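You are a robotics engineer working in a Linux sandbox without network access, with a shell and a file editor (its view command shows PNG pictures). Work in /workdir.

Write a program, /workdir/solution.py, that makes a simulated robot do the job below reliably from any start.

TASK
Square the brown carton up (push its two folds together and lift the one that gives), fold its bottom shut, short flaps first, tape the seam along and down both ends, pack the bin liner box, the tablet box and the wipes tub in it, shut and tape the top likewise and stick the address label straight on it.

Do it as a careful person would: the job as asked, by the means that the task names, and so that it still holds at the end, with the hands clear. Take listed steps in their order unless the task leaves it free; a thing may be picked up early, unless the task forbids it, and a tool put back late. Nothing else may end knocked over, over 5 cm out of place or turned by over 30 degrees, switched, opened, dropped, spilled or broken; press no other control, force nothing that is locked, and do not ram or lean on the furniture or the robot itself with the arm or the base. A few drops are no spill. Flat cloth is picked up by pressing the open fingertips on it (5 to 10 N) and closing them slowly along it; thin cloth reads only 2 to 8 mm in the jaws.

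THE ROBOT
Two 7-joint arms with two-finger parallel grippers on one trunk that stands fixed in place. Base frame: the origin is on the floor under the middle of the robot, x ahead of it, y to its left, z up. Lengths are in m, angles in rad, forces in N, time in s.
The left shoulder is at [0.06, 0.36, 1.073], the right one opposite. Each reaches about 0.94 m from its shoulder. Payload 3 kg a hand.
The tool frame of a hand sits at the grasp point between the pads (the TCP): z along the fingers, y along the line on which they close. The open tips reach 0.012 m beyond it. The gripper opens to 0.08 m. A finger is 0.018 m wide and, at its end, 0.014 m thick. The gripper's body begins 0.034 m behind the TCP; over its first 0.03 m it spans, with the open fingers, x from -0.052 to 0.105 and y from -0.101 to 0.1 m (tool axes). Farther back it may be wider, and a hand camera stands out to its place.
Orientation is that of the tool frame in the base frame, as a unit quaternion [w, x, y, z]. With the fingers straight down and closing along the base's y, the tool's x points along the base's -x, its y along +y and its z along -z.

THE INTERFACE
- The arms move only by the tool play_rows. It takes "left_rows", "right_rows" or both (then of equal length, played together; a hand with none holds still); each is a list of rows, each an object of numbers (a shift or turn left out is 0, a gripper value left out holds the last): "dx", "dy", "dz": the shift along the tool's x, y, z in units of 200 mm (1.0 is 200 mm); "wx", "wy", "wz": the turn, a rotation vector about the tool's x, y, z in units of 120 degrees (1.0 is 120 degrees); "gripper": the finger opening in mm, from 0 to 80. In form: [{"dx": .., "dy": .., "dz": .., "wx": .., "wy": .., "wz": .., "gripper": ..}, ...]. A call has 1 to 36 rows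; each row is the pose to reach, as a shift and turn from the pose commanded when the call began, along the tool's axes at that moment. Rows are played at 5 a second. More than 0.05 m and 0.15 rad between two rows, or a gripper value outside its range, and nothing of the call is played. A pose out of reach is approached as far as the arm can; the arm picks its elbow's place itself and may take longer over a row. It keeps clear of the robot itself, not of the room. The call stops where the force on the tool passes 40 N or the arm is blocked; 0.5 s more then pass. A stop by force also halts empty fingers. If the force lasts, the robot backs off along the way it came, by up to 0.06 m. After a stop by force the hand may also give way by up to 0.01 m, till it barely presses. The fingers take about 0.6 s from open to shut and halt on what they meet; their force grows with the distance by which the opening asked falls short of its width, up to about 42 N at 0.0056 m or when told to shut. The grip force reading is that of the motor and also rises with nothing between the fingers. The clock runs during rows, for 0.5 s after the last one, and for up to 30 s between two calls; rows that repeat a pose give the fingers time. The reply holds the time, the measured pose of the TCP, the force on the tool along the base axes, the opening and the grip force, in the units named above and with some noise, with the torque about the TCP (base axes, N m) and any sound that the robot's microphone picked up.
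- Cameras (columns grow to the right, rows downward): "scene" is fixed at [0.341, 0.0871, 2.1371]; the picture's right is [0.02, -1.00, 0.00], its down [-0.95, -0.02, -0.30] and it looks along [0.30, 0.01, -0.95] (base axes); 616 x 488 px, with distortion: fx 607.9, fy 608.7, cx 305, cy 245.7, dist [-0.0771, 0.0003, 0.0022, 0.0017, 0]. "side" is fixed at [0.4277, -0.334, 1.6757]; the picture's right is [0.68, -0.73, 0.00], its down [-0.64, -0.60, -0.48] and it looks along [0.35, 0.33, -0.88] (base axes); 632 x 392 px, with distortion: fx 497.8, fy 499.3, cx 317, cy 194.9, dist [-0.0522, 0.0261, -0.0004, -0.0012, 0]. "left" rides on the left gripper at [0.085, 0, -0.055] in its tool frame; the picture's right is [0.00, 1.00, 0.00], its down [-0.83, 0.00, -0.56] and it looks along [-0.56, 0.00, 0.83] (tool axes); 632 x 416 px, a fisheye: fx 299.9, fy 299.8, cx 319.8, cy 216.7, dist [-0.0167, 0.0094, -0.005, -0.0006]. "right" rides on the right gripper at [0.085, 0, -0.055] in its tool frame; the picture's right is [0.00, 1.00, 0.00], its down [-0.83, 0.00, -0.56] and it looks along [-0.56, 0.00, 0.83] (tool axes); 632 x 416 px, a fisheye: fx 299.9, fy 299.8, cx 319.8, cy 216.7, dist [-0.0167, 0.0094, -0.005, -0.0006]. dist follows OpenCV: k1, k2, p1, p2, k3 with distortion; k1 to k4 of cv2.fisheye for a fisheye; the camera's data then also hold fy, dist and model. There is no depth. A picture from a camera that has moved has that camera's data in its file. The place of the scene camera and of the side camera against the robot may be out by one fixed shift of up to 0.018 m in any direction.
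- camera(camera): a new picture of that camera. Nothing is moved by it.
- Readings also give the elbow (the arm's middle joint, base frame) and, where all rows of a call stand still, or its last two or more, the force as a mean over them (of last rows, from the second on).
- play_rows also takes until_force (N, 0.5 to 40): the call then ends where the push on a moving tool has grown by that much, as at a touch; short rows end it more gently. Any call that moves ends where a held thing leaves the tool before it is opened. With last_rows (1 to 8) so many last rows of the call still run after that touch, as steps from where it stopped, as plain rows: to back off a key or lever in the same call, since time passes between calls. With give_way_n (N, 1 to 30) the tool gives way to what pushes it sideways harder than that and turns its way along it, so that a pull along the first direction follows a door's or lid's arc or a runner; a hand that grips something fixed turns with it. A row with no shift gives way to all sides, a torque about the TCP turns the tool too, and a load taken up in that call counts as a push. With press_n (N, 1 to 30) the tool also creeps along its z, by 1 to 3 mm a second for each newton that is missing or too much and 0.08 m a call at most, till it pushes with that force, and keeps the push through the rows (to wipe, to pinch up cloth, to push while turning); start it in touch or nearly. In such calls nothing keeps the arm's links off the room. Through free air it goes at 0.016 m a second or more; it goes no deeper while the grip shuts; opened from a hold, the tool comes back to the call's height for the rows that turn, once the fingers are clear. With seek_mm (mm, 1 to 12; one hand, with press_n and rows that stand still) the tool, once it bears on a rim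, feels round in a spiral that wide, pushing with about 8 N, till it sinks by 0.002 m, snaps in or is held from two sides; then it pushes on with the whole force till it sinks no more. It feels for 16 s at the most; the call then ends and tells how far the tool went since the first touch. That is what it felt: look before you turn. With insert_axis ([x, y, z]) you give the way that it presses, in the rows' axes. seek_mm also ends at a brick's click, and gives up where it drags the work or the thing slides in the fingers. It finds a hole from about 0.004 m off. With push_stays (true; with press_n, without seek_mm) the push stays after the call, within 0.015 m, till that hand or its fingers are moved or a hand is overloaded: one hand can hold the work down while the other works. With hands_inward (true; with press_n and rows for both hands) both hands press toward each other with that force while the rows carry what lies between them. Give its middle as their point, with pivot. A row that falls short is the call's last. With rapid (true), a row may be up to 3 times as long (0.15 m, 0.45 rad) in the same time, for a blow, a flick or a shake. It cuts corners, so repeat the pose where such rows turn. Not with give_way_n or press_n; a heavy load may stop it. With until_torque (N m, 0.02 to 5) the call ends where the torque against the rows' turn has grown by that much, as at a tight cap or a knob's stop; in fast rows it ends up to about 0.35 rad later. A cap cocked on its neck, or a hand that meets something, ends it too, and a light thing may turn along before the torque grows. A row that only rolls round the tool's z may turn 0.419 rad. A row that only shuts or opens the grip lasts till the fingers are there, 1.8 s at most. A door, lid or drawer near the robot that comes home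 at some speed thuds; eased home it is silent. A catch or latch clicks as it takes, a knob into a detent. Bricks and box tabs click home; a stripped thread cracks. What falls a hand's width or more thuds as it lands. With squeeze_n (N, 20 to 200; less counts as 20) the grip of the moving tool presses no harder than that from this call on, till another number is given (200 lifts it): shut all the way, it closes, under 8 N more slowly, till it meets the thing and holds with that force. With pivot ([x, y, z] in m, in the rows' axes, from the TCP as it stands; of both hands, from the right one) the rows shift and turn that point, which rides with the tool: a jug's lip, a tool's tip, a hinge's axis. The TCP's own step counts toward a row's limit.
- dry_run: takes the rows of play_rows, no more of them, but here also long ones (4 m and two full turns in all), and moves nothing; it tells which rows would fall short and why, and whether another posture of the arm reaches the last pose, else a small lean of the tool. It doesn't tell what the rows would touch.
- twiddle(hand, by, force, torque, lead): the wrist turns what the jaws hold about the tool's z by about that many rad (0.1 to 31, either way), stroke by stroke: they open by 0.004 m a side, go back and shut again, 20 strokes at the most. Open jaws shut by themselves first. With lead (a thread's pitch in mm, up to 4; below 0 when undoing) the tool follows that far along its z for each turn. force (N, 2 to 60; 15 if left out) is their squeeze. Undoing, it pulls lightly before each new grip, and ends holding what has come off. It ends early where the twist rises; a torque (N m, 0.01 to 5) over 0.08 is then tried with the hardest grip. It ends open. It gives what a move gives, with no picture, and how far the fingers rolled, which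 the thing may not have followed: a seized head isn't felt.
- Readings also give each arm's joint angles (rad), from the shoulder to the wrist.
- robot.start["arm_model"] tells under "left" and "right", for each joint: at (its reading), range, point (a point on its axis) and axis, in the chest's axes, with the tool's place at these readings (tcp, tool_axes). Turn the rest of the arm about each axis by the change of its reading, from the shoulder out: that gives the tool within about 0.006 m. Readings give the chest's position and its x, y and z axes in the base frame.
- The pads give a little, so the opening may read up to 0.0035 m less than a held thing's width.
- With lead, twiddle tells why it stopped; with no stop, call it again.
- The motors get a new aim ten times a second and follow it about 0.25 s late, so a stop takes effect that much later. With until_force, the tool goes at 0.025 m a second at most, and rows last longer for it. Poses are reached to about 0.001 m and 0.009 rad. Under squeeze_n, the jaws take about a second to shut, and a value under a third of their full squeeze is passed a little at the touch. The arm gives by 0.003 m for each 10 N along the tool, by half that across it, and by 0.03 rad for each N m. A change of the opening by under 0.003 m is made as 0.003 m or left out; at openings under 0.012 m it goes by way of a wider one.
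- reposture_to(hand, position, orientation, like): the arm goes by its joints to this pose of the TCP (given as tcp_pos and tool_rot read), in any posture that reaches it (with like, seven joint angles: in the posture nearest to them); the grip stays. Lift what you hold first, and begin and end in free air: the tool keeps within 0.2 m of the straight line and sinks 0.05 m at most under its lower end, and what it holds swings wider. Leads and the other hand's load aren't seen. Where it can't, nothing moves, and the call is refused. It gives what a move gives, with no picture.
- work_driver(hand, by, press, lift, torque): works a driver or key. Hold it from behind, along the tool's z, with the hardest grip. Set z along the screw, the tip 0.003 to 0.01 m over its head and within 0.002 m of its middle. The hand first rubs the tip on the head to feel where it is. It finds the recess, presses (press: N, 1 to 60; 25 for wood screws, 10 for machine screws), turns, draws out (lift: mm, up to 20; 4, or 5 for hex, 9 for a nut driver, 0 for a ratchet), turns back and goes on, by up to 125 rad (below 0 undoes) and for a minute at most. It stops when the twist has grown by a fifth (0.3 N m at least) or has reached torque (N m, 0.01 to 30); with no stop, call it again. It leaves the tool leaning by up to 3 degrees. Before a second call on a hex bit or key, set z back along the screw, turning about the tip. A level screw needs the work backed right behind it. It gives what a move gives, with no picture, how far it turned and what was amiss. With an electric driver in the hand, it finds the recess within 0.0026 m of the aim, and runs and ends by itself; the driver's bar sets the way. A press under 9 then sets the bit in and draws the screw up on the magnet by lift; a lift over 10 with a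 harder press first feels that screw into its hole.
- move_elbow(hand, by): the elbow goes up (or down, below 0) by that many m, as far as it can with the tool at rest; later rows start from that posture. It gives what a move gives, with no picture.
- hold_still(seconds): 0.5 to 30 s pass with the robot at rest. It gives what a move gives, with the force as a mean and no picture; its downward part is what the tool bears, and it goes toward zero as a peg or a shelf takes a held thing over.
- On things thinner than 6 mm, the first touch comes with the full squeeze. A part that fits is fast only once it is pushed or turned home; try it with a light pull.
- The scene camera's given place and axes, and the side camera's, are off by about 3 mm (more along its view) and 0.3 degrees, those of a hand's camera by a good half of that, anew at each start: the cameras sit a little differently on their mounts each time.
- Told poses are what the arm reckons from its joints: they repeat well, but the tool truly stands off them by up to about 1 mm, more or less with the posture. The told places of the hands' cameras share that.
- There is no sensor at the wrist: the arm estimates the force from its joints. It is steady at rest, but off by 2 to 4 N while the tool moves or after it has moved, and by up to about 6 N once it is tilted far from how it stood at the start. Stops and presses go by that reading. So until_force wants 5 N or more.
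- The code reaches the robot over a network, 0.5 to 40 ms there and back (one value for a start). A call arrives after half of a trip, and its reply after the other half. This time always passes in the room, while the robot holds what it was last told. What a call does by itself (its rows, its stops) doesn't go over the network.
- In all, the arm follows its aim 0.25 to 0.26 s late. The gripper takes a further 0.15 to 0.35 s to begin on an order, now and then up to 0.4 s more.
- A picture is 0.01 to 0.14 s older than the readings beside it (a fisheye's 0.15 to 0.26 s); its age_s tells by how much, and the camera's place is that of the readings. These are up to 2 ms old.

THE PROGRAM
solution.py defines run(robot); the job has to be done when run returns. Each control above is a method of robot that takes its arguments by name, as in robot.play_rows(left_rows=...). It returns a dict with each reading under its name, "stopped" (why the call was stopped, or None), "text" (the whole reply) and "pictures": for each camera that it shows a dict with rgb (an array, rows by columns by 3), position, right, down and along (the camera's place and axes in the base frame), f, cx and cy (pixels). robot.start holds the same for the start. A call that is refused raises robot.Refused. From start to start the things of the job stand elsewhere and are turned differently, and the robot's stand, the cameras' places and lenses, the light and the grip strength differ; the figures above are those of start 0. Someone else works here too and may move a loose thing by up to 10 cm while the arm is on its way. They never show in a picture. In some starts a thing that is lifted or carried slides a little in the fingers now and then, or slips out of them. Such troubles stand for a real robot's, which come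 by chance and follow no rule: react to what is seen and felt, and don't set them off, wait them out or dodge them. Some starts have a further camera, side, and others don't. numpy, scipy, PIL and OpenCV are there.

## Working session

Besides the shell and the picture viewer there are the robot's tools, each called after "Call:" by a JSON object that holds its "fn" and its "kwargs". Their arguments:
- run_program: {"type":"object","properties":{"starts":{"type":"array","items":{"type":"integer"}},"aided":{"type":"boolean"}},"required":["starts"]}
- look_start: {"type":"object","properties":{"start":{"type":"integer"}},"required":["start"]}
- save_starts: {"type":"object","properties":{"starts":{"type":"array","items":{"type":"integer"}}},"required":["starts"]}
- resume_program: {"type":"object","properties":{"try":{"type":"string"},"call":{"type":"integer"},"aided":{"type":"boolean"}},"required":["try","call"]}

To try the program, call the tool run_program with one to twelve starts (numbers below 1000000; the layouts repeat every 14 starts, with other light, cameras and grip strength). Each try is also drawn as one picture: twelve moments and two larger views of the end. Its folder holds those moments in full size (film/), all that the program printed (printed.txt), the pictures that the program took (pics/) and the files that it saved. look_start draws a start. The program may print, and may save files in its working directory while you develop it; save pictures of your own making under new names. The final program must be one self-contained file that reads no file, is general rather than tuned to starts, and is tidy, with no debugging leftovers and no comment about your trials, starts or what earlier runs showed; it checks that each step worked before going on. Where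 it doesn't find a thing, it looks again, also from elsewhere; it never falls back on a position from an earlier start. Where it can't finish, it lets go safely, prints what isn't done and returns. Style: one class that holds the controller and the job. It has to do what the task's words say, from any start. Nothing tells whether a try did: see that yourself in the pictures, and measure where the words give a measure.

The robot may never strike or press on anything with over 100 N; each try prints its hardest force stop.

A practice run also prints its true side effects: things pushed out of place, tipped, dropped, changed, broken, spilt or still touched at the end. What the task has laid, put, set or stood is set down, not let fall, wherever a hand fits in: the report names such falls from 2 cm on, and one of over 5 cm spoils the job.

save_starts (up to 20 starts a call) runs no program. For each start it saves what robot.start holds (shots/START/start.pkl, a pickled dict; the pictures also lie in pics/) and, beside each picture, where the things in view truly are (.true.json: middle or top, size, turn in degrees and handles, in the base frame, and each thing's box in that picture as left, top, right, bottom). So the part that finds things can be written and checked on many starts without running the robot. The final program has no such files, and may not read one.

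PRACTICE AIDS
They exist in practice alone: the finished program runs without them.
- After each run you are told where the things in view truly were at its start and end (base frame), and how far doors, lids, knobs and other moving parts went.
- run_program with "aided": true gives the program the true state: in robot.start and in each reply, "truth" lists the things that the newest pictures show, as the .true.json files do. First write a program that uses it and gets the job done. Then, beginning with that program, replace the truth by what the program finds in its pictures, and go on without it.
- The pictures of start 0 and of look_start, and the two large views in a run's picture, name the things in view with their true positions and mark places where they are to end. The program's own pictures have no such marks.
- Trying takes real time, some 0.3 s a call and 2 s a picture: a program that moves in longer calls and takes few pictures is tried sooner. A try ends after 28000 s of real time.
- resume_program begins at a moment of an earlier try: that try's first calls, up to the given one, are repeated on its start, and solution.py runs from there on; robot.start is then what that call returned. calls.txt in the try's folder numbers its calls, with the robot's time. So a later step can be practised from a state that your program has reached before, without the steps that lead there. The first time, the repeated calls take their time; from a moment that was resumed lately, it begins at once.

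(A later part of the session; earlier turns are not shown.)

```bash
cd /workdir/dev; cat pl.sh; cat st_near.sh; for s in 89 90 91 92 93 94 95 96; do grep -c "TAPED False" ../runs/084_start$s/log.txt; done; ./pl.sh 084_start89 | tail -20 | cut -c1-260; python3 st_lat.py 084 | tail -20 | cut -c1-200
```

```text
#!/bin/bash
# pl.sh run : packing log
grep -E "CASE|RESULT|SPOT|PACKED|TROUBLE|stopped|reach|heard|pack:|pick:|set_down" /workdir/runs/$1/log.txt | grep -v " pic " | sed -E "s/ T\[[^]]*\]//; s/ q\[[^]]*\]//; s/; the commanded.*//; s/t[0-9]+ //; s/:[0-9]+<[a-z_<>]+:[0-9]+//; s/ +/ /g; s/the force on the tool changed by as much as was asked/touch/; s/ sc [0-9.]+//" | cut -c1-130
#!/bin/bash
# st_near.sh run : near-wall readings of each strip
grep -E "run_roller:[0-9]+<lay_strip|HOLD|TAPED|heard|=== stage (8|15) " /workdir/runs/$1/log.txt | sed -E 's/ q\[[^]]*\]//g; s/ T\[[^]]*\]//; s/run_roller:[0-9]+<lay_strip:[0-9]+//; s/<[a-z_<>]+:[0-9]+//g' | awk '/HOLD/{n=0; printf "\n%s %s %s %s", $2,$3,$4,""; next} /\|r/{n++; if(n>=4){s=$0; sub(/^[0-9]+ t[0-9]+ +/,"",s); gsub(/ w0.0 g[0-9]+/,"",s); printf " %s", s}; next} /heard/{if(n>=5){sub(/.*heard:/,""); printf "%s", $0}; next} /TAPED/{if(!t)printf " %s %s",$2,$4; t=1; next} {t=0} ' | cut -c1-260
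0
0
0
0
0
0
0
0
262 pick |l [599 410 858] F[1.2 -1.2 2.4] w72.0 g0
263 pick |l [600 410 814] F[1.6 0.5 2.9] w72.0 g0
264 jaws |l [600 410 814] F[1.4 0.3 2.6] w47.6 g21
265 pick |l [599 410 934] F[0.0 0.0 -1.5] w47.6 g21
266 pack |l [661 -21 921] F[-0.4 0.8 0.7] w47.6 g20
267 pack |l [661 -22 828] F[-0.1 -0.4 1.7] w47.6 g20
268 pack |l [661 -22 823] F[2.0 -1.8 1.3] w47.6 g21
 >> stopped in row 4 (left hand): touch
270 pack |l [660 -21 1030] F[1.4 -1.1 -0.7] w60.8 g0
 PACKED wipes tub True
 SPOT tape gun True [ 0.6815 -0.4697 25.8581 0.307 0.125 0.058 ] err [-0.5 -0.7] -0.1 z0.779 tilt 0
 >> heard: rip, rip, rip
 >> heard: rip
 >> heard: rip, rip, rip
 >> heard: rip
 >> heard: rip
 >> heard: rip, snap
 >> stopped in row 9 (right hand): touch
 SPOT tape gun True [ 0.6814 -0.4696 25.7092 0.307 0.125 0.058 ] err [-0.6 -0.6] -0.3 z0.779 tilt 0
 SPOT address label True [ 0.8591 0.3303 29.8669 0.114 0.076 0.075 ] err [2.1 -0.7] -0.1 z0.825 tilt 0
8 8 lateral, moved x, turned, fit x err
mean  [-5.9  4.   2.6  3.8]
std   [1.4 2.3 0.9 1.1]
min   [-7.8 -2.   1.   1.6]
max   [-2.7  6.   4.   5.6]
 bad []  worst good [-7.8 -7.2 -6.4 -6.1 -5.9 -5.4 -5.4 -2.7]
15 8 lateral, moved x, turned, fit x err
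mean  [-1.8  3.9  1.4  1.1]
std   [0.7 0.9 0.5 1.4]
min   [-2.9  2.   1.  -1.6]
max   [-0.6  5.   2.   2.8]
 bad []  worst good [-2.9 -2.8 -2.2 -1.9 -1.9 -1.4 -1.2 -0.6]
```

```bash
cd /workdir/dev; cat p/a_head.py
```

```text
"""Square, tape, pack, shut and label a carton with two arms and their hand cameras.

Lengths are in metres and angles in degrees. A pose is a pair (position, axes) in the base frame.
A place on the table is an array (x, y, yaw, ...); that of a loose thing goes on with its length, width and height.
"""
import itertools

import cv2
import numpy as np
from scipy.spatial.transform import Rotation

LEFT, RIGHT = "left", "right"
SIDE = {LEFT: 1, RIGHT: -1}
SHOULDER = {hand: np.array([0.06, 0.36 * side, 1.073]) for hand, side in SIDE.items()}
X, Y, UP = np.eye(3)
DOWN = np.diag([-1.0, 1.0, -1.0])
TABLE = 0.75
BENCH_X = 0.66

# The carton, measured between its creases.
LENGTH, WIDTH, WALL, FLAP, CARD = 0.22, 0.15, 0.101, 0.076, 0.0035
HALF_LENGTH, HALF_WIDTH, HALF_TUBE = LENGTH / 2 + CARD, WIDTH / 2 + CARD, WALL / 2 + FLAP

# Colours as (hue, tolerance of the hue, least saturation).
COLOURS = {"brown": (32, 12, 0.21), "amber": (32, 12, 0.57), "red": (0, 14, 0.4),
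           "green": (135, 30, 0.33), "blue": (215, 22, 0.36), "yellow": (52, 9, 0.42)}
LINER, TABLET, TUB, LABEL, GUN = "bin liner box", "tablet box", "wipes tub", "address label", "tape gun"
# Length, width and height of each thing: as it should stand, then as it may lie after a fall.
SIZES = {LINER: [(0.105, 0.045, 0.045), (0.045, 0.045, 0.105)],
         TUB: [(0.048, 0.048, 0.071), (0.044, 0.044, 0.071), (0.061, 0.046, 0.046)],
         TABLET: [(0.075, 0.042, 0.05), (0.075, 0.05, 0.042), (0.05, 0.042, 0.075)],
         LABEL: [(0.114, 0.076, 0.075)], GUN: [(0.307, 0.125, 0.058)]}
# How each is packed: how far left, the lean of the hand, and slots to try, each how far near and how much tilted.
PACKING = {LINER: (-0.012, 24, np.array([(0.061, 32)])),
           TABLET: (-0.028, 28, np.array([(-0.012, -5), (0.061, 32), (-0.061, -32)])),
           TUB: (0.039, 0, np.array([(0, 0), (-0.061, -28), (0.061, 28)]))}
# The tape gun in its own axes (ahead, left, up, from the handle's middle), and how the hand takes it.
ROLLER, ROLL, GUN_HOLD = np.array([(0.235, -0.034, 0.001), (0.126, 0.025, 0.0), (0.058, 0.001, 0.0)])
TONES = {LINER: "green", TABLET: "blue", TUB: "tub", LABEL: "label", GUN: "red"}


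def unit(v):
    return np.asarray(v, float) / np.linalg.norm(v)


def sin(degrees):
    return np.sin(np.radians(degrees))


def cos(degrees):
    return np.cos(np.radians(degrees))


def heading(yaw):
    return np.array([cos(yaw), sin(yaw), 0.0])


def wrap(degrees, period=360):
    return (degrees + period / 2) % period - period / 2


def spot(place, z=TABLE):
    return np.array([place[0], place[1], z])


def turn(axis, degrees):
    return Rotation.from_rotvec(np.asarray(axis) * np.radians(degrees)).as_matrix()


def facing(z, x):
    """Axes with the given z and with x as near to the given one as it can be."""
    z = unit(z)
    x = unit(x - z * np.dot(x, z))
    return np.column_stack([x, np.cross(z, x), z])


def shifted(pose, by):
    return pose[0] + by, pose[1]


def split(hand, axes):
    """Axes as a lean from straight down and a twist within the range of that hand's wrist."""
    _, _, z, w = Rotation.from_matrix(axes @ DOWN).as_quat()
    twist = SIDE[hand] * (110 - (110 - SIDE[hand] * np.degrees(2 * np.arctan2(z, w))) % 360)
    lean = Rotation.from_matrix(axes @ DOWN @ turn(UP, -twist)).as_rotvec(degrees=True)
    return np.array([lean[0], lean[1], twist])


def join(angles):
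    return Rotation.from_rotvec([angles[0], angles[1], 0], degrees=True).as_matrix() @ turn(UP, angles[2]) @ DOWN


def block(centre, *edges):
    """The corners of the solid that these three edges span."""
    return centre + np.array(list(itertools.product((-0.5, 0.5), repeat=3))) @ np.array(edges)


def drum(foot, radius, height):
    ring = foot + radius * np.array([heading(a) for a in range(0, 360, 12)])
    return np.vstack([ring, ring + UP * height])


def thing_shape(name, place):
    """The convex solids that show the colour of a thing."""
    ahead, left = heading(place[2]), heading(place[2] + 90)
    if name == GUN:
        return [block(spot(place, 0.779) + ahead * 0.005, ahead * 0.13, left * 0.022, UP * 0.03),
                drum(spot(place, 0.808) + ahead * 0.126 + left * 0.025, 0.035, 0.001)]
    length, width, height = place[3:]
    if name == TUB and length > height:
        return [spot(place, TABLE + 0.023) + drum(-UP * length / 2, 0.023, length) @ facing(ahead, left).T]
    if name == TUB:
        return [np.vstack([drum(spot(place), 0.022, 0), drum(spot(place, TABLE + height - 0.01), width / 2, 0.01)])]
    if name == LABEL:
        return [block(spot(place, TABLE + height), ahead * length, left * width, UP * 0.0004)]
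    return [block(spot(place, TABLE + height / 2), ahead * length, left * width, UP * height)]


def gun_frame(place):
    """The origin and axes of the gun lying anyhow; place holds that origin and a rotation vector."""
    return place[:3], Rotation.from_rotvec(place[3:], degrees=True).as_matrix()


def gun_shape(place):
    """The gun's handle, roll and roller."""
    origin, axes = gun_frame(place)
    parts = [block(X * 0.005, X * 0.13, Y * 0.021, UP * 0.029), drum(ROLL - UP * 0.025, 0.053, 0.053),
             drum(ROLLER - UP * 0.025, 0.012, 0.048)]
    return [origin + part @ axes.T for part in parts]


def handle_shape(hold, pose):
    """The gun's handle in a hand; hold is where the hand is along and above it, its pitch, and two sideways errors."""
    axes = pose[1] @ DOWN @ turn(Y, -hold[2]) @ turn(UP, hold[4])
    middle = pose[0] + axes @ (0.0105 - hold[0], hold[3], -hold[1])
    sizes = ((0.124, 0.022, 0.021), (0.124, 0.016, 0.029), (0.13, 0.016, 0.021))
    return [np.vstack([block(middle, *(axes * size).T) for size in sizes])]


def tube_shape(place):
    """The lying carton; place holds its middle, the way to the fold that gives and how far it is opened."""
    across, axis = heading(place[2]), heading(place[2] + 90)
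    rise, face = across * cos(place[3]) + UP * sin(place[3]), across * sin(place[3]) - UP * cos(place[3])
    middle = spot(place, TABLE + CARD) + UP * WIDTH / 2 * sin(place[3])
    solids = []
    for side in (1, -1):
        for way, span, out, offset, reach in ((across, LENGTH, UP, rise * WIDTH, HALF_TUBE),
                                              (rise, WIDTH, face, across * LENGTH, HALF_TUBE - 0.004)):
            centre = middle + side * (offset + out * CARD) / 2
            solids += [block(centre, way * span, axis * WALL, out * CARD),
                       block(centre, way * (span - 0.006), axis * 2 * reach, out * CARD)]
    return solids


def carton_shape(place, top):
    """The standing carton; place holds its middle, yaw and shear and how far four flaps are folded in."""
    ahead, left = heading(place[2]), heading(place[2] + 90 + place[3])
    solids = [block(spot(place, (TABLE + top) / 2), ahead * 2 * HALF_LENGTH, left * 2 * HALF_WIDTH, UP * (top - TABLE))]
    flaps = [(left, WIDTH, ahead * 0.214, 0), (-left, WIDTH, ahead * 0.214, 0),
             (ahead, LENGTH, left * 0.144, 0.004), (-ahead, LENGTH, left * 0.144, 0.004)]
    for (out, span, crease, sunk), angle in zip(flaps, place[4:]):
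        leaf, face = UP * cos(angle) - out * sin(angle), UP * sin(angle) + out * cos(angle)
        hinge = spot(place, top - sunk) + out * (span + CARD) / 2
        solids.append(block(hinge + leaf * FLAP / 2, crease, leaf * FLAP, face * CARD))
    return solids


def rays(picture, pixels):
    """Directions in the base frame that these pixels of a fisheye picture look along."""
    offset = (np.asarray(pixels, float) - (picture["cx"], picture["cy"])) / (picture["f"], picture["fy"])
    radius = angle = np.hypot(*offset.T) + 1e-9
    for _ in range(5):
        angle = radius / np.polyval([*picture["dist"][::-1], 1], angle ** 2)
    local = np.column_stack([offset * (np.sin(angle) / radius)[:, None], np.cos(angle)])
    return local @ picture["axes"]


def pixels_of(picture, points):
    local = (points - picture["position"]) @ picture["axes"].T
    radius = np.hypot(*local[:, :2].T) + 1e-9
    angle = np.arctan2(radius, local[:, 2])
    scale = angle * np.polyval([*picture["dist"][::-1], 1], angle ** 2) / radius
    return local[:, :2] * scale[:, None] * (picture["f"], picture["fy"]) + (picture["cx"], picture["cy"])


def ground(picture, pixels, z):
    """Where these pixels meet the level plane at height z."""
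    direction = rays(picture, pixels)
    return picture["position"] + direction * ((z - picture["position"][2]) / np.minimum(direction[:, 2:], -1e-6))


def develop(picture):
    """Add white-balanced colours to a picture, and the part that the hand itself doesn't hide."""
    rgb = cv2.GaussianBlur(picture["rgb"].astype(np.float32), (0, 0), 0.7) + 1
    level = rgb.mean(2, keepdims=True)
    grey = (level[..., 0] > 0.7 * np.percentile(level, 60)) & (np.abs(rgb / level - 1).max(2) < 0.15)
    rows, columns = np.indices(grey.shape)
    below, aside = rows - picture["cy"], np.abs(columns - picture["cx"])
    free = (np.hypot(below, aside) < 300) & (below < 170) & ((below < 62) | (aside < 88)) & (rows > 1)
    hsv = cv2.cvtColor(rgb / np.median(rgb[grey], 0), cv2.COLOR_RGB2HSV)
    axes = np.array([picture["right"], picture["down"], picture["along"]])
    return {**picture, "axes": axes, "hsv": hsv, "free": free}


def remounted(picture, mount):
    """The picture with its camera turned and shifted on its mount."""
    return {**picture, "position": picture["position"] + mount[3:] @ picture["axes"],
            "axes": Rotation.from_rotvec(mount[:3], degrees=True).as_matrix() @ picture["axes"]}


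def filled(mask, least=30):
    """The convex hulls of the larger patches of a mask."""
    result = np.zeros(mask.shape, np.uint8)
    for contour in cv2.findContours(mask.astype(np.uint8), cv2.RETR_EXTERNAL, cv2.CHAIN_APPROX_SIMPLE)[0]:
        if cv2.contourArea(contour) > least:
            cv2.fillConvexPoly(result, cv2.convexHull(contour), 1)
    return result > 0


def paint(picture, colour):
    """The mask of a colour. The label is what is pale on the dark feeder, the tub what is yellow and the lid beside it."""
    hue, saturation, value = cv2.split(picture["hsv"])
    pale = (saturation < 0.15) & (value > 0.5)
    if colour == "pale":
        return pale
    if colour == "label":
        rows, columns = np.nonzero(picture["free"] & (value < 0.62) & (saturation < 0.55))
        over = on_table(ground(picture, np.column_stack([columns, rows]), TABLE), 0.05)
        dark = np.zeros(hue.shape, bool)
        dark[rows[over], columns[over]] = True
        return filled(dark, 1200) & pale & (value > 0.8)
    if colour == "tub":
        side = filled(paint(picture, "yellow"))
        distance = cv2.distanceTransform(np.uint8(~side), cv2.DIST_L2, 3)
        near, around = (pale & (distance < reach) for reach in (30, 90))
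        if not near.any():
            return side
        tub = cv2.erode(np.uint8(side | (near & (value > 0.95 * np.percentile(value[near], 95)))), np.ones((3, 3)))
        rest = cv2.erode(np.uint8(~side & (~pale | (distance > 130) | (value < np.median(value[around])))), np.ones((7, 7)))
        return filled(cv2.watershed(cv2.GaussianBlur(picture["rgb"], (0, 0), 0.7), np.int32(2 * tub + rest)) == 2)
    middle, tolerance, least = COLOURS[colour]
    least += 0.28 * np.maximum(0.9 - value, 0) * (colour in ("brown", "amber"))
    return (np.abs(wrap(hue - middle)) < tolerance) & (saturation > least) & (value > 0.16)


def sample(picture, points):
    """Hue, saturation and value where these points show."""
    pixels = np.float32(pixels_of(picture, np.array(points)))
    return cv2.remap(picture["hsv"], pixels[None], None, cv2.INTER_LINEAR)[0].T


def on_table(points, margin=0.0):
    return np.all(np.abs(points[:, :2] - (0.92, -0.095)) < np.array([0.38, 0.655]) - margin, axis=1)


def patches(picture, mask, z):
    """The middles of the largest patches of a mask that lie over the table, if they are at height z."""
    _, _, stats, middles = cv2.connectedComponentsWithStats((mask & picture["free"]).astype(np.uint8))
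    order = [i for i in np.argsort(-stats[:, cv2.CC_STAT_AREA]) if i and stats[i, cv2.CC_STAT_AREA] > 60]
    points = ground(picture, middles[order].reshape(-1, 2), z)
    return points[on_table(points)][:2]


def miss(picture, directions, solids):
    """By how many pixels each direction misses the solids; below zero inside their outline."""
    least = np.ones(len(directions))
    for corners in solids:
        seen = corners - picture["position"]
        local = seen @ facing(seen.mean(0), picture["axes"][0])
        ring = seen[cv2.convexHull((local[:, :2] / local[:, 2:]).astype(np.float32), returnPoints=False)[:, 0]]
        normals = np.cross(ring, np.roll(ring, 1, 0))
        normals /= np.linalg.norm(normals, axis=1, keepdims=True) + 1e-12
        least = np.minimum(least, (directions @ normals.T).max(1))
    return least * picture["f"]


def match(pictures, masks, shape, guesses, spread, reach=25):
    """Fit the outline of shape(place, picture) to the masks. Gives the best place and its score, up to 1."""
    views = []
    for picture, mask in zip(pictures, masks):
        contours = cv2.findContours(mask.astype(np.uint8), cv2.RETR_EXTERNAL, cv2.CHAIN_APPROX_NONE)[0]
        contours = [c for c in contours if len(c) > 24]
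        solid = cv2.drawContours(np.zeros(mask.shape, np.uint8), contours, -1, 1, cv2.FILLED)
        edge = np.vstack([np.zeros((0, 2), int)] + [c[::2, 0] for c in contours])
        grid = np.argwhere(picture["free"][::3, ::3])[:, ::-1] * 3
        views.append((picture, rays(picture, edge[picture["free"][edge[:, 1], edge[:, 0]]]),
                      rays(picture, grid), solid[grid[:, 1], grid[:, 0]]))

    def errors(place, margin, near):
        return np.concatenate([miss(p, edge, shape(place, p)) for p, edge in near]) + 0.5 + 0.3 * margin

    def refine(guess):
        near = [(p, edge[np.abs(miss(p, edge, shape(guess, p))) < 60]) for p, edge, _, _ in views]
        change, nudges = np.zeros(len(guess) + 1), np.eye(len(guess) + 1)
        for scale in np.geomspace(reach, 1.2, 16):
            error, *nudged = [errors(guess + c[:-1] * spread, c[-1], near) for c in (change, *(change + 0.01 * nudges))]
            slopes = (np.array(nudged) - error) / 0.01
            weighted = slopes * 0.1 / (1 + (error / scale) ** 2) ** 2
            change -= np.linalg.solve(weighted @ slopes.T + nudges, weighted @ error + change)
        return guess + change[:-1] * spread

    def score(place):
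        gaps = np.concatenate([miss(p, grid, shape(place, p)) for p, _, grid, _ in views])
        shown = np.concatenate([view[3] for view in views])
        inner, outer = shown[(gaps < -1.5) & (gaps > -8)], shown[(gaps > 1.5) & (gaps < 8)]
        return inner.mean() - outer.mean() if min(len(inner), len(outer)) > 15 else 0.0

    places = [refine(guess) for guess in np.array(guesses, float)]
    return max([(None, 0.0)] + [(place, score(place)) for place in places], key=lambda result: result[1])


def match_gun(pictures):
    """Try the gun in every attitude wherever red shows in several pictures, and fit the likeliest."""
    def votes(colour, points):
        count = 0
        for picture, shares in zip(pictures, blurred[colour]):
            columns, rows = pixels_of(picture, points.reshape(-1, 3)).astype(int).T
            count += shares[rows.clip(0, shares.shape[0] - 1), columns.clip(0, shares.shape[1] - 1)]
        return count.reshape(points.shape[:-1]) * (points[..., 2] > TABLE - 0.01)

    masks = {colour: [paint(picture, colour) & picture["free"] for picture in pictures] for colour in ("red", "amber")}
    blurred = {colour: [cv2.GaussianBlur(np.float32(mask), (0, 0), 4) for mask in masks[colour]] for colour in masks}
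    middles = [point for z in np.arange(0.76, 1.02, 0.015) for p, red in zip(pictures, masks["red"]) for point in patches(p, red, z)]
    middles = np.unique(np.round(np.reshape(middles, (-1, 3)), 2), axis=0)
    turns = Rotation.from_euler("xyz", list(itertools.product(range(0, 360, 30), range(-80, 81, 16), range(0, 360, 12))), degrees=True)
    handle, rim = (part @ turns.inv().as_matrix() for part in (np.outer(np.linspace(-0.055, 0.055, 5), X),
                                                               np.vstack([drum(ROLL, 0.044, 0)[:30:6], ROLLER])))
    guesses = []
    for middle in middles[np.argsort(-votes("red", middles))[:40]]:
        worth = votes("red", middle + handle).mean(1) + votes("amber", middle + rim).mean(1)
        guesses += [(worth[i], *middle, *turns[i].as_rotvec(degrees=True)) for i in np.argsort(-worth)[:3]]
    return match(pictures, [red | amber for red, amber in zip(*masks.values())], lambda place, _: gun_shape(place),
                 [guess[1:] for guess in sorted(guesses)[-12:]], np.array([0.02] * 3 + [15] * 3))


def lattice(*limits):
    return np.array(list(itertools.product(*(np.linspace(a, b, int((b - a) / 0.012) + 2) for a, b in limits))))


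BODY = np.vstack([lattice((-0.021, 0.021), (-0.101, 0.101), (-0.05, -0.034)),
                  lattice((-0.03, 0.03), (-0.101, 0.101), (-0.105, -0.055)),
                  lattice((-0.052, -0.028), (-0.016, 0.016), (-0.078, -0.045)),
                  lattice((0.07, 0.105), (-0.012, 0.012), (-0.08, -0.048)),
                  *(drum(-UP * z, 0.046, -0.02) for z in (0.11, 0.15, 0.19))])
FINGER = np.vstack([lattice((-0.009, 0.009), (0, 0.014), (-0.01, 0.012)),
                    lattice((-0.009, 0.009), (0, 0.026), (-0.034, -0.016))])


def hand_points(pose, opening):
    finger = FINGER + Y * opening / 2
    return pose[0] + np.vstack([BODY, finger, finger * (1, -1, 1)]) @ pose[1].T


def footprints(name, place):
    """Upright boxes (middle, yaw, half length, half width, height) that hold a thing."""
    if name == GUN:
        parts = [(0.005, 0, 0.066, 0.012, 0.045), (0.126, 0.025, 0.05, 0.05, 0.06), (0.2, -0.01, 0.05, 0.04, 0.06)]
    elif name == LABEL:
        parts = [(0.015, 0, 0.073, 0.06, 0.078)]
    else:
        parts = [(0, 0, place[3] / 2, place[4] / 2, place[5])]
    return [(spot(place) + heading(place[2]) * u + heading(place[2] + 90) * v, place[2], *rest) for u, v, *rest in parts]


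def room(points, boxes):
    """The least distance of the points from the boxes; below zero if one is inside."""
    least = 1.0
    for middle, yaw, half_length, half_width, height in boxes:
        local = (points - middle) @ turn(UP, yaw)
        beyond = np.column_stack([np.abs(local[:, :2]), local[:, 2]]) - (half_length, half_width, height)
        least = min(least, (np.linalg.norm(np.maximum(beyond, 0), axis=1) + np.minimum(beyond.max(1), 0)).min())
    return least


def wrist(hand, pose):
    """Where the forearm ends; that is beside the axis of the hand, on the side of the shoulder."""
    flange = pose[0] - 0.21 * pose[1][:, 2]
    return flange + 0.088 * facing(pose[1][:, 2], SHOULDER[hand] - flange)[:, 0]


def stretch(hand, pose):
    """How far the wrist is from the shoulder: the arm is straight at 0.72. Gives 1 if the wrist can't turn so far."""
    x, y, _ = pose[0] - 0.21 * pose[1][:, 2] - SHOULDER[hand]
    roll = SIDE[hand] * (split(hand, pose[1])[2] - np.degrees(np.arctan2(y, x)))
    return np.linalg.norm(wrist(hand, pose) - SHOULDER[hand]) if -210 < roll < 110 else 1.0


def lifted(hand, pose, height):
    """The pose raised to that height, or as far towards it as the arm reaches."""
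    poses = [shifted(pose, UP * rise) for rise in np.linspace(max(height - pose[0][2], 0), 0, 10)]
    return next((pose for pose in poses if stretch(hand, pose) < 0.718), poses[0])


def leaning(out, degrees, camera=1):
    """Axes of a hand that leans towards out, with its camera on that side or, at -1, on the other."""
    return facing(-UP * cos(degrees) - out * sin(degrees), camera * (out * cos(degrees) - UP * sin(degrees)))


def held_at(point, axes, part):
    """The pose that brings a part of the hand, given in the tool's axes, to a point."""
    return point - axes @ part, axes


def touching(point, normal, axes):
    """The pose that sets the foremost corners of the shut fingertips on a point of a face."""
    corners = np.array([(x, y, 0.012) for x in (-0.009, 0.009) for y in (-0.014, 0.014)])
    depth = corners @ axes.T @ normal
    return held_at(point, axes, corners[depth < depth.min() + 1e-4].mean(0))


def backstop_pose(fold, across, lean, height=None):
    """The open fingertips stand against the fold of the lying carton that doesn't give."""
    height = 0.002 + 0.018 * sin(lean) if height is None else height
    return held_at(fold + UP * height, leaning(-across, lean, -1), (0.009, 0, 0.012))


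def hook_pose(fold, across, angle, inset=0.0):
    """One open finger hooks the fold that gives, with the carton opened by this angle."""
    ahead = np.cross(UP, across) * -np.sign(across[1])
    lean, radius = np.interp(angle, (6, 25), (18, 26)), WIDTH - inset
    along, back = ahead * sin(lean) - UP * cos(lean), -ahead * cos(lean) - UP * sin(lean)
    x, outward = back * cos(28) - across * sin(28), across * cos(28) + back * sin(28)
    reach = LENGTH + radius * cos(angle) + CARD * sin(angle) * (angle < 90)
    height = radius * sin(angle) + np.interp(angle, (15, 40), (0.01, 0.007)) - 0.08 * sin(28) * sin(lean)
    return fold + across * reach + UP * height - x * 0.009 - outward * 0.04 - along * 0.012, facing(along, x)


def clasp_poses(middle, axis, half_span, pitch, lean):
    """The fingertips of both hands face each other along the axis, pitched about it."""
    return {hand: held_at(middle + axis * side * half_span, turn(axis, pitch) @ leaning(axis * side, lean), (-0.009, 0, 0.012))
            for hand, side in SIDE.items()}


def grasp_pose(place, grip):
    """A grip is (twist against the thing, lean, sideways tilt, shift along the thing, depth below its top)."""
    twist, lean, tilt, shift, depth = grip
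    along = heading(place[2] + twist)
    return spot(place, TABLE + place[5] - depth) + along * shift, turn(along, tilt) @ leaning(along, lean, -1)


def grip_width(place, grip):
    return place[3 if grip[0] % 180 == 90 else 4]


def is_tipped(name, place):
    return abs(place[5] - SIZES[name][0][2]) > 0.015


def righted(place, grip):
    """The place and grip of a thing after a quarter turn about the line that the jaws close on."""
    twist, lean, tilt, shift, depth = grip
    return np.r_[place[:2], place[2] + twist, place[:2:-1]], (0, lean - 90, tilt, depth - place[5] / 2, place[3] / 2 - shift)


def gun_grips(home):
    """Ways to take a fallen gun: the hand's pose in the gun's axes, the opening, a cost, and where to set it down.

    Lying flat it goes straight home; upside down it is stood on its edge; from its edge it is tipped flat.
    Where the wrist can't turn so far, the gun is first taken the other way round and laid in a better direction.
    """
    level = turn(UP, home[2])
    for tilt, flip in itertools.product(range(-30, 31, 10), (0, 180)):
        axes = turn(X, tilt + flip) @ turn(UP, 180) @ DOWN
        yield (X * 0.05, axes), 0.045, 12 + (tilt / 6) ** 2, (np.array([0.7, -0.39, 0.779]), turn(UP, 130) @ DOWN)
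    for pitch, tilt, along in itertools.product((-15, 0, 15), range(-30, 31, 10), (0.055, 0.025)):
        axes, cost = turn(Y, pitch) @ DOWN, abs(pitch) / 20 + (tilt / 12) ** 2 + (along < 0.04)
        yield (X * along, turn(X, tilt) @ axes), 0.045, cost, (spot(home, 0.779) + level[:, 0] * along, level @ axes)
        if along < 0.04:
            yield (X * along, turn(X, tilt + 180) @ axes), 0.045, cost, (np.array([0.64, -0.38, 0.895]), facing(heading(40), UP + heading(130) * 0.9))
    for yaw, tilt, side in itertools.product(range(0, 360, 10), (-12, 0, 12), (1, -1)):
        axes = turn(UP, yaw) @ turn(X, tilt + 90 * side) @ DOWN
        yield (ROLL - axes[:, 2] * 0.028, axes), 0.08, (tilt / 8) ** 2, (np.array([0.74, -0.42, 0.83]), turn(X, 45 * side) @ DOWN)


def label_pose(tips, ahead, pitch):
    return held_at(tips, facing(ahead * cos(pitch) - UP * sin(pitch), np.cross(UP, ahead)), (0, 0, 0.012))


def tries(trouble, count=3):
    """Count attempts; a loop over them that isn't left early ends in this trouble."""
    yield from range(count)
    raise RuntimeError(trouble)
```

```bash
cd /workdir/dev; cat p/b_ctl.py p/c_goods.py
```

```text
class CartonPacker:
    """The controller of both arms and the job that they do."""

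    def __init__(self, robot):
        self.robot = robot
        self.state = dict(robot.start)
        self.aim = {hand: self.pose(hand) for hand in SIDE}
        self.mounts = {hand: np.zeros(6) for hand in SIDE}
        self.places = {}
        self.carton = np.array([0.68, -0.04, -90, 2])
        self.top = TABLE + 0.01
        self.bench = None
        self.hold = GUN_HOLD
        self.gun_home = None
        self.gun_astray = False
        self.strip_whole = False
        self.lifted = set()
        self.put_down = None

    # The arms

    def pose(self, hand):
        w, x, y, z = self.state[hand + "_tool_rot"]
        return np.array(self.state[hand + "_tcp_pos"]), Rotation.from_quat([x, y, z, w]).as_matrix()

    def force(self, hand):
        return np.array(self.state[hand + "_force"])

    def opening(self, hand):
        return self.state[hand + "_gripper_width"]

    def in_step(self, paths, step, swing):
        """Cut the hands' paths into rows such that the hands pass their n-th poses together."""
        count = max(map(len, paths.values()))
        ways = {hand: np.array([np.r_[position, split(hand, axes)]
                                for position, axes in [self.aim[hand], *path] + path[-1:] * (count - len(path))])
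                for hand, path in paths.items()}
        legs = np.diff(list(ways.values()), axis=1)
        needed = np.maximum(np.linalg.norm(legs[..., :3], axis=2) / step,
                            (np.linalg.norm(legs[..., 3:5], axis=2) + np.abs(legs[..., 5])) / swing)
        stages = np.concatenate([np.linspace(i, i + 1, int(n) + 2)[1:] for i, n in enumerate(needed.max(0))])
        rows = {hand: np.column_stack([np.interp(stages, range(count + 1), c) for c in way.T]) for hand, way in ways.items()}
        return {hand: [(row[:3], join(row[3:])) for row in rows[hand]] for hand in paths}

    def row(self, hand, pose, grip):
        position, axes = self.aim[hand]
        numbers = np.r_[axes.T @ (pose[0] - position) / 0.2,
                        Rotation.from_matrix(axes.T @ pose[1]).as_rotvec(degrees=True) / 120]
        row = dict(zip(("dx", "dy", "dz", "wx", "wy", "wz"), numbers.tolist()))
        return row if grip is None else {**row, "gripper": float(np.clip(grip * 1000, 0, 80))}

    def play(self, paths, grips=None, step=0.045, swing=8.0, **options):
        """Lead the hands through their lists of poses. Tells whether a touch that was asked for ended it."""
        poses = self.in_step(paths, step, swing)
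        for first in range(0, max(map(len, poses.values())), 36):
            part = {hand: poses[hand][first:first + 36] for hand in poses}
            rows = {hand + "_rows": [self.row(hand, pose, (grips or {}).get(hand)) for pose in part[hand]] for hand in part}
            self.state.update(self.robot.play_rows(**rows, **options))
            stopped = self.state["stopped"]
            strayed = stopped or "press_n" in options or "out of reach" in self.state["text"]
            self.aim.update({hand: self.pose(hand) if strayed else part[hand][-1] for hand in part})
            if stopped and "left the tool" in stopped:
                self.put_down = None
            elif stopped and "until_force" in options:
                return True
            if stopped:
                raise RuntimeError(f"the arm was stopped: {stopped}")
        return False

    def play_both(self, moments, **options):
        return self.play({hand: [moment[hand] for moment in moments] for hand in moments[0]}, **options)

    def nudge(self, hand, by, **options):
        return self.play({hand: [shifted(self.aim[hand], by)]}, **options)

    def jaws(self, hand, opening, **options):
        self.play({hand: [self.aim[hand]]}, {hand: opening}, **options)
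        return self.opening(hand)

    def release(self, hand, opening):
        self.put_down = None
        self.jaws(hand, opening, squeeze_n=200)

    def wait(self, seconds):
        self.state.update(self.robot.hold_still(seconds=seconds))

    def settle(self, paths, grips=None, **options):
        """Go through poses in free air, come to rest, and reckon further moves from where the hands then are."""
        count = max(map(len, paths.values())) + 2
        self.play({hand: path + path[-1:] * (count - len(path)) for hand, path in paths.items()}, grips, **options)
        self.aim.update({hand: self.pose(hand) for hand in paths})
        if any(np.linalg.norm(self.aim[hand][0] - path[-1][0]) > 0.015 for hand, path in paths.items()):
            raise RuntimeError("a pose is out of reach")

    def travel(self, goals, grips=None, over=None):
        """Go up, across and down; by default high enough to pass the carton."""
        over = over or max(self.top + FLAP + 0.06, 0.93)
        self.settle({hand: [lifted(hand, self.aim[hand], over), lifted(hand, goal, over), goal] for hand, goal in goals.items()}, grips)

    def unwind(self, hand, position):
        """Bring an arm back to its plain posture, with the elbow up and the fingers down."""
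        self.state.update(self.robot.reposture_to(hand=hand, position=position.tolist(), orientation=[0, 0, 1, 0],
                                                  like=[0, -0.1, 0, 2.1, 0, 1.1, 0]))
        self.aim[hand] = self.pose(hand)

    # Looking

    def picture(self, hand):
        picture = develop(self.robot.camera(camera=hand)["pictures"][hand])
        return {**remounted(picture, self.mounts[hand]), "hand": hand}

    def pictures_from(self, goals):
        self.travel(goals, {hand: 0.08 for hand in goals})
        return [self.picture(hand) for hand in goals]

    def front_views(self, z):
        return {hand: (spot(self.carton, z) + Y * side * 0.14 - X * 0.12, DOWN) for hand, side in SIDE.items()}

    def side_views(self, z, ahead=0.0):
        return {hand: (spot(self.carton, z) + Y * side * 0.17 + X * ahead, leaning(Y * side, 15)) for hand, side in SIDE.items()}

    def match_carton(self, pictures, shape, guesses, spread):
        """Fit the carton where it is thought to be, else wherever its colour shows."""
        masks = [paint(picture, "brown") for picture in pictures]
        best = match(pictures, masks, shape, guesses, np.array(spread, float))
        middles = [point for p, m in zip(pictures, masks) for point in patches(p, m, (TABLE + self.top) / 2)[:1]]
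        if best[1] > 0.8 or not middles:
            return best
        others = [np.r_[np.mean(middles, 0)[:2], guesses[0][2] + yaw, guesses[0][3:]] for yaw in (0, 25, -25, 55, -55, 90)]
        return max(best, match(pictures, masks, shape, others, np.array(spread, float)), key=lambda result: result[1])

    def find_carton(self, shape, guesses, spread, front=False):
        for rise, ahead in ((0.16, 0), (0.18, 0.04), (0.23, -0.05)):
            z = max(self.top, 0.84) + rise
            pictures = self.pictures_from(self.front_views(z)) if front else []
            pictures += self.pictures_from(self.side_views(z, ahead))
            place, score = self.match_carton(pictures, shape, guesses, spread)
            if score > 0.72:
                self.carton = place
                return pictures
        raise RuntimeError("the carton isn't found as it should be")

    def find_tube(self, *angles):
        """Find the lying carton, opened by about one of these angles."""
        guesses = [np.r_[self.carton[:3], angle] for angle in angles]
        pictures = self.find_carton(lambda place, _: tube_shape(place), guesses, (0.05, 0.05, 20, 0.3 if angles == (2,) else 15))
        self.top = TABLE + 2 * CARD + WIDTH * sin(self.carton[3])
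        return pictures

    def find_standing(self, long_flaps, short_flaps, front=False):
        """Find the standing carton, with each flap folded in by about one of these angles."""
        guesses = [np.r_[self.carton[:4], angles] for angles in itertools.product(long_flaps, long_flaps, short_flaps, short_flaps)]
        doubts = [0.1 if flaps == (90,) else 8 for flaps in (long_flaps, long_flaps, short_flaps, short_flaps)]
        return self.find_carton(lambda place, _: carton_shape(place, self.top), guesses, (0.05, 0.05, 20, 3, *doubts), front)

    def spot_thing(self, name, picture):
        """Look for a loose thing in one picture and note its place. Tells whether it is there."""
        def fit(size):
            mask = paint(picture, "yellow" if size in SIZES[TUB][1:] else TONES[name])
            if name == GUN:
                guesses = [np.r_[(point - heading(yaw) * ahead)[:2], yaw] for point in patches(picture, mask, 0.8)
                           for yaw in (0, 45, -45) for ahead in (0, 0.126)]
            else:
                middles = patches(picture, mask, TABLE + size[2] * (1 if name == LABEL else 0.6))
                guesses = [np.r_[point[:2], yaw] for point in middles for yaw in (0, 45, -45, 90)]
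            place, score = match([picture], [mask], lambda place, _: thing_shape(name, np.r_[place, size]),
                                 [known[:3]] + guesses, np.array([0.03, 0.03, 30]))
            return score - 0.05 * (size != tuple(known[3:])), place, size

        known = self.places.get(name, np.r_[0.7, 0, 0, SIZES[name][0]])
        score, place, size = max(map(fit, SIZES[name] if name in self.lifted else SIZES[name][:1]), key=lambda result: result[0])
        if score > 0.65:
            self.places[name] = np.r_[place[:2], wrap(place[2], 360 if name == GUN else 180), size]
        return score > 0.65

    def survey(self, hand, names):
        """Find loose things on that hand's side of the table, from one place after another."""
        for x, y, z in ((0.6, 0.32, 1.1), (0.78, 0.3, 1.03), (0.7, 0.42, 1.05), (0.66, 0.18, 1.07), (0.54, 0.3, 1.0)):
            if names:
                picture, = self.pictures_from({hand: (np.array([x, y * SIDE[hand], z]), leaning(-X, 8))})
                names = [name for name in names if not self.spot_thing(name, picture)]
        if names:
            raise RuntimeError("not found: " + ", ".join(names))

    def calibrate(self, pictures):
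        """Learn how the cameras sit on their mounts from several views of the flat carton."""
        def shape(numbers, picture):
            true = remounted(picture, numbers[4:10] if picture["hand"] == LEFT else numbers[10:])
            return [picture["position"] + (corners - true["position"]) @ true["axes"].T @ picture["axes"]
                    for corners in tube_shape(numbers)]

        numbers, score = match(pictures, [paint(picture, "brown") for picture in pictures], shape,
                               [np.r_[self.carton, np.zeros(12)]],
                               np.array([0.01, 0.01, 3, 0.3] + ([0.2] * 3 + [0.002] * 3) * 2), reach=6)
        if score > 0.85:
            self.carton = numbers[:4]
            self.mounts[LEFT] += numbers[4:10]
            self.mounts[RIGHT] += numbers[10:]
        return score > 0.85

    def slot_shade(self, pictures, yaw):
        """How bright the carton is where the slots between its flaps are if the fold towards yaw gives."""
        line = spot(self.carton, TABLE + 0.01) + np.outer(np.r_[-0.115:-0.06:8j, 0.06:0.115:8j], heading(yaw + 90))
        shades = []
        for picture in pictures:
            values = [sample(picture, line - heading(yaw) * offset)[2].mean() for offset in np.arange(0.028, 0.043, 0.001)]
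            shades.append(min(values) / max(*values, 1e-3))
        return np.mean(shades)

    def find_everything(self):
        for _ in range(3):
            pictures = self.find_tube(2) + self.pictures_from(self.front_views(1.09))
            self.carton[2] = wrap(min(self.carton[2], self.carton[2] + 180, key=lambda yaw: self.slot_shade(pictures, yaw)))
            if self.calibrate(pictures + self.pictures_from(self.side_views(0.9))):
                break
        self.survey(LEFT, [LINER, TABLET, TUB, LABEL])
        self.survey(RIGHT, [GUN])
        self.gun_home = self.places[GUN]

    # The goods

    def obstacles(self, but):
        boxes = [box for name, place in self.places.items() if name != but for box in footprints(name, place)]
        if self.top < TABLE + 0.05:
            return boxes + [(spot(self.carton), self.carton[2], (LENGTH + WIDTH) / 2, HALF_TUBE, 0.012)]
        return boxes + [(spot(self.carton), self.carton[2], HALF_LENGTH, 0.135, self.top + FLAP - TABLE)]

    def merit(self, name, place, grip):
        """How well the left hand can take a thing at that place with that grip; below zero if it can't."""
        pose = grasp_pose(place, grip)
        reach = max(stretch(LEFT, shifted(pose, UP * rise)) for rise in (0, 0.2))
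        if reach > 0.717:
            return -1.0
        width = grip_width(place, grip)
        points = hand_points(pose, min(width + 0.024, 0.08))
        space = min(room(points, self.obstacles(name)), points[:, 2].min() - TABLE, 0.015) - 0.004
        doubt = 30 * max(reach - 0.685, 0) + abs(grip[2]) / 8 + abs(grip[1]) / 100 + 30 * abs(grip[3]) + 8 * (width > 0.07)
        return space / (1 + doubt)

    def packing_grips(self, name, place):
        twists = [] if is_tipped(name, place) else range(0, 360, 30 if name == TUB else 180)
        return [(twist, PACKING[name][1], 0, 0, 0.007) for twist in twists]

    def moving_grips(self, name, place):
        if is_tipped(name, place):
            grips = itertools.product(range(0, 360, 90 if name == LINER else 180), range(40, 76, 5), [0], [place[3] / 2 - 0.016], [0.02])
            return [grip for grip in grips if hand_points(grasp_pose(*righted(place, grip)), 0.07)[:, 2].min() > TABLE + 0.01]
        twists = range(0, 360, {TUB: 30, TABLET: 90, LINER: 180}[name])
        shifts = (0, -0.02, 0.02) if name == LINER else (0,)
        return list(itertools.product(twists, (0, 15, 30, 40, 50), (0, -12, 12), shifts, (0.005, -0.002)))

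    def best_grip(self, name, place, grips):
        """The best of the grips that this function lists, and its merit."""
        return max([(None, 0.0)] + [(grip, self.merit(name, place, grip)) for grip in grips(name, place)], key=lambda result: result[1])

    def pick(self, name, grips):
        """Take a thing with the best of these grips and lift it. Gives that grip, or None if none is free."""
        for _ in tries(f"the {name} can't be picked up", 6):
            place = self.places[name]
            grip, _ = self.best_grip(name, place, grips)
            if grip is None:
                return None
            picture, = self.pictures_from({LEFT: shifted(grasp_pose(place, grip), UP * 0.07)})
            if not self.spot_thing(name, picture):
                self.survey(LEFT, [name])
                continue
            seen, width = self.places[name], grip_width(place, grip)
            seen[2] = place[2] + wrap(seen[2] - place[2], 180) * (name != TUB or is_tipped(name, seen))
            if np.linalg.norm((seen - place) * (1, 1, 0.001, 2, 2, 2)) > 0.012:
                continue
            self.play({LEFT: [shifted(grasp_pose(seen, grip), UP * 0.045)] * 4}, {LEFT: width + 0.024})
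            self.lifted.add(name)
            blocked = self.play({LEFT: [grasp_pose(seen, grip)]}, step=0.01, until_force=9)
            if not blocked and abs(self.jaws(LEFT, 0, squeeze_n=25) - width) < 0.01:
                self.put_down = lambda: self.set_down(name, seen, grip)
                self.play({LEFT: [shifted(self.aim[LEFT], UP * rise) for rise in (0.005, 0.015, 0.03, 0.12)]})
                return grip
            self.jaws(LEFT, width + 0.024)
            self.nudge(LEFT, UP * 0.08, step=0.02)

    def free_place(self, name, now, grip):
        """The roomiest place clear of the bench from which the thing can be packed."""
        boxes, best = self.obstacles(name), (0.0, now)
        enough = np.clip(0.8 * self.merit(name, now, grip), 0.001, 0.002)
        outline = lattice(*((-size / 2, size / 2) for size in now[3:5]), (0, 0))
        for x, y, yaw in itertools.product(np.arange(0.6, 0.81, 0.03), np.arange(self.bench + 0.32, 0.45, 0.03), range(0, 360, 30)):
            place = np.r_[x, y, yaw, now[3:]]
            space = min(room(outline @ turn(UP, -yaw) + spot(place), boxes), 0.06) - 0.015
            worth = space / (1 + np.linalg.norm((place - now)[:2]) + abs(wrap(yaw - now[2])) / 500)
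            if worth > best[0] and self.merit(name, place, grip) > enough and self.best_grip(name, place, self.packing_grips)[1] > 0.006:
                best = (worth, place)
        return best[1]

    def set_down(self, name, place, grip):
        pose = grasp_pose(place, grip)
        self.travel({LEFT: shifted(pose, UP * 0.025)})
        self.play({LEFT: [shifted(pose, -UP * 0.003)]}, step=0.004, until_force=6)
        self.release(LEFT, grip_width(place, grip) + 0.024)
        self.nudge(LEFT, UP * 0.08, step=0.02)
        self.places[name] = place

    def move_aside(self, name):
        """Move a thing to a free place, and stand it as it should stand if it has fallen over."""
        grip = self.pick(name, self.moving_grips)
        if grip is None:
            raise RuntimeError(f"there is no room to take the {name}")
        place = self.places[name]
        if is_tipped(name, place):
            place, grip = righted(place, grip)
        self.set_down(name, self.free_place(name, place, grip), grip)

    def packing_pose(self, name, rise, slot=(0, 0)):
        """The pose that has the thing's lowest edge this high over the carton's floor."""
        (left, lean, _), (_, width, height), (near, tilt) = PACKING[name], SIZES[name][0], slot
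        edge, tilted = self.near * np.sign(tilt) * width / 2, turn(self.left, tilt)
        position = self.on(left, near, rise - 0.096) - edge + tilted @ (edge + UP * (height - 0.007))
        return position, tilted @ leaning(self.left, lean, -1)

    def is_packed(self, name):
        """Look into the carton for a thing, lying below the rim."""
        picture, = self.pictures_from({LEFT: self.packing_pose(TABLET, 0.227)})
        mask = paint(picture, "pale") | paint(picture, "yellow") if name == TUB else paint(picture, TONES[name])
        rows, columns = np.nonzero(cv2.erode(np.uint8(mask & picture["free"]), np.ones((15, 15) if name == TUB else (3, 3))))
        seen = (ground(picture, np.column_stack([columns, rows]), self.top) - spot(self.carton)) @ turn(UP, self.carton[2])
        return np.sum((np.abs(seen[:, 0]) < LENGTH / 2) & (np.abs(seen[:, 1]) < WIDTH / 2)) > 150

    def pack(self, name):
        for _ in tries(f"the {name} can't be taken as the carton needs it"):
            grip = self.pick(name, self.packing_grips)
            if grip is not None:
                break
            self.move_aside(name)
        above = self.packing_pose(name, 0.2)
        beside = shifted(above, self.left * 0.22)
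        self.settle({LEFT: [lifted(LEFT, self.aim[LEFT], beside[0][2]), beside, above, above, self.packing_pose(name, 0.1)]})
        for slot in PACKING[name][2]:
            way = [self.packing_pose(name, 0.06, slot * share) for share in np.linspace(0, 1, 6)]
            if not self.play({LEFT: way + [self.packing_pose(name, 0.007, slot)]}, step=0.01, until_force=10):
                self.play({LEFT: [self.packing_pose(name, -0.002, slot)]}, step=0.003, until_force=6)
            rise = self.aim[LEFT][0][2] - self.packing_pose(name, 0, slot)[0][2]
            if rise < 0.037:
                break
            self.play({LEFT: way[::-1]}, step=0.02)
        else:
            raise RuntimeError(f"the {name} doesn't go into the carton")
        self.release(LEFT, self.opening(LEFT) + 0.013)
        way = [self.packing_pose(name, rise + 0.09 - 0.065 * share, slot * share) for share in np.linspace(1, 0, 7)]
        self.play({LEFT: way + [self.packing_pose(name, 0.21)]}, step=0.03)

    def pack_goods(self):
        self.find_standing((-42,), (0,))
        self.travel({RIGHT: (np.array([0.6, -0.42, 1.05]), DOWN)})
        for name in (LINER, TABLET, TUB):
            for _ in tries(f"the {name} isn't in the carton"):
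                if name not in self.places or self.is_packed(name):
                    break
                self.nudge(LEFT, self.left * 0.25)
                self.pack(name)
            self.places.pop(name, None)
        self.nudge(LEFT, self.left * 0.25)
```

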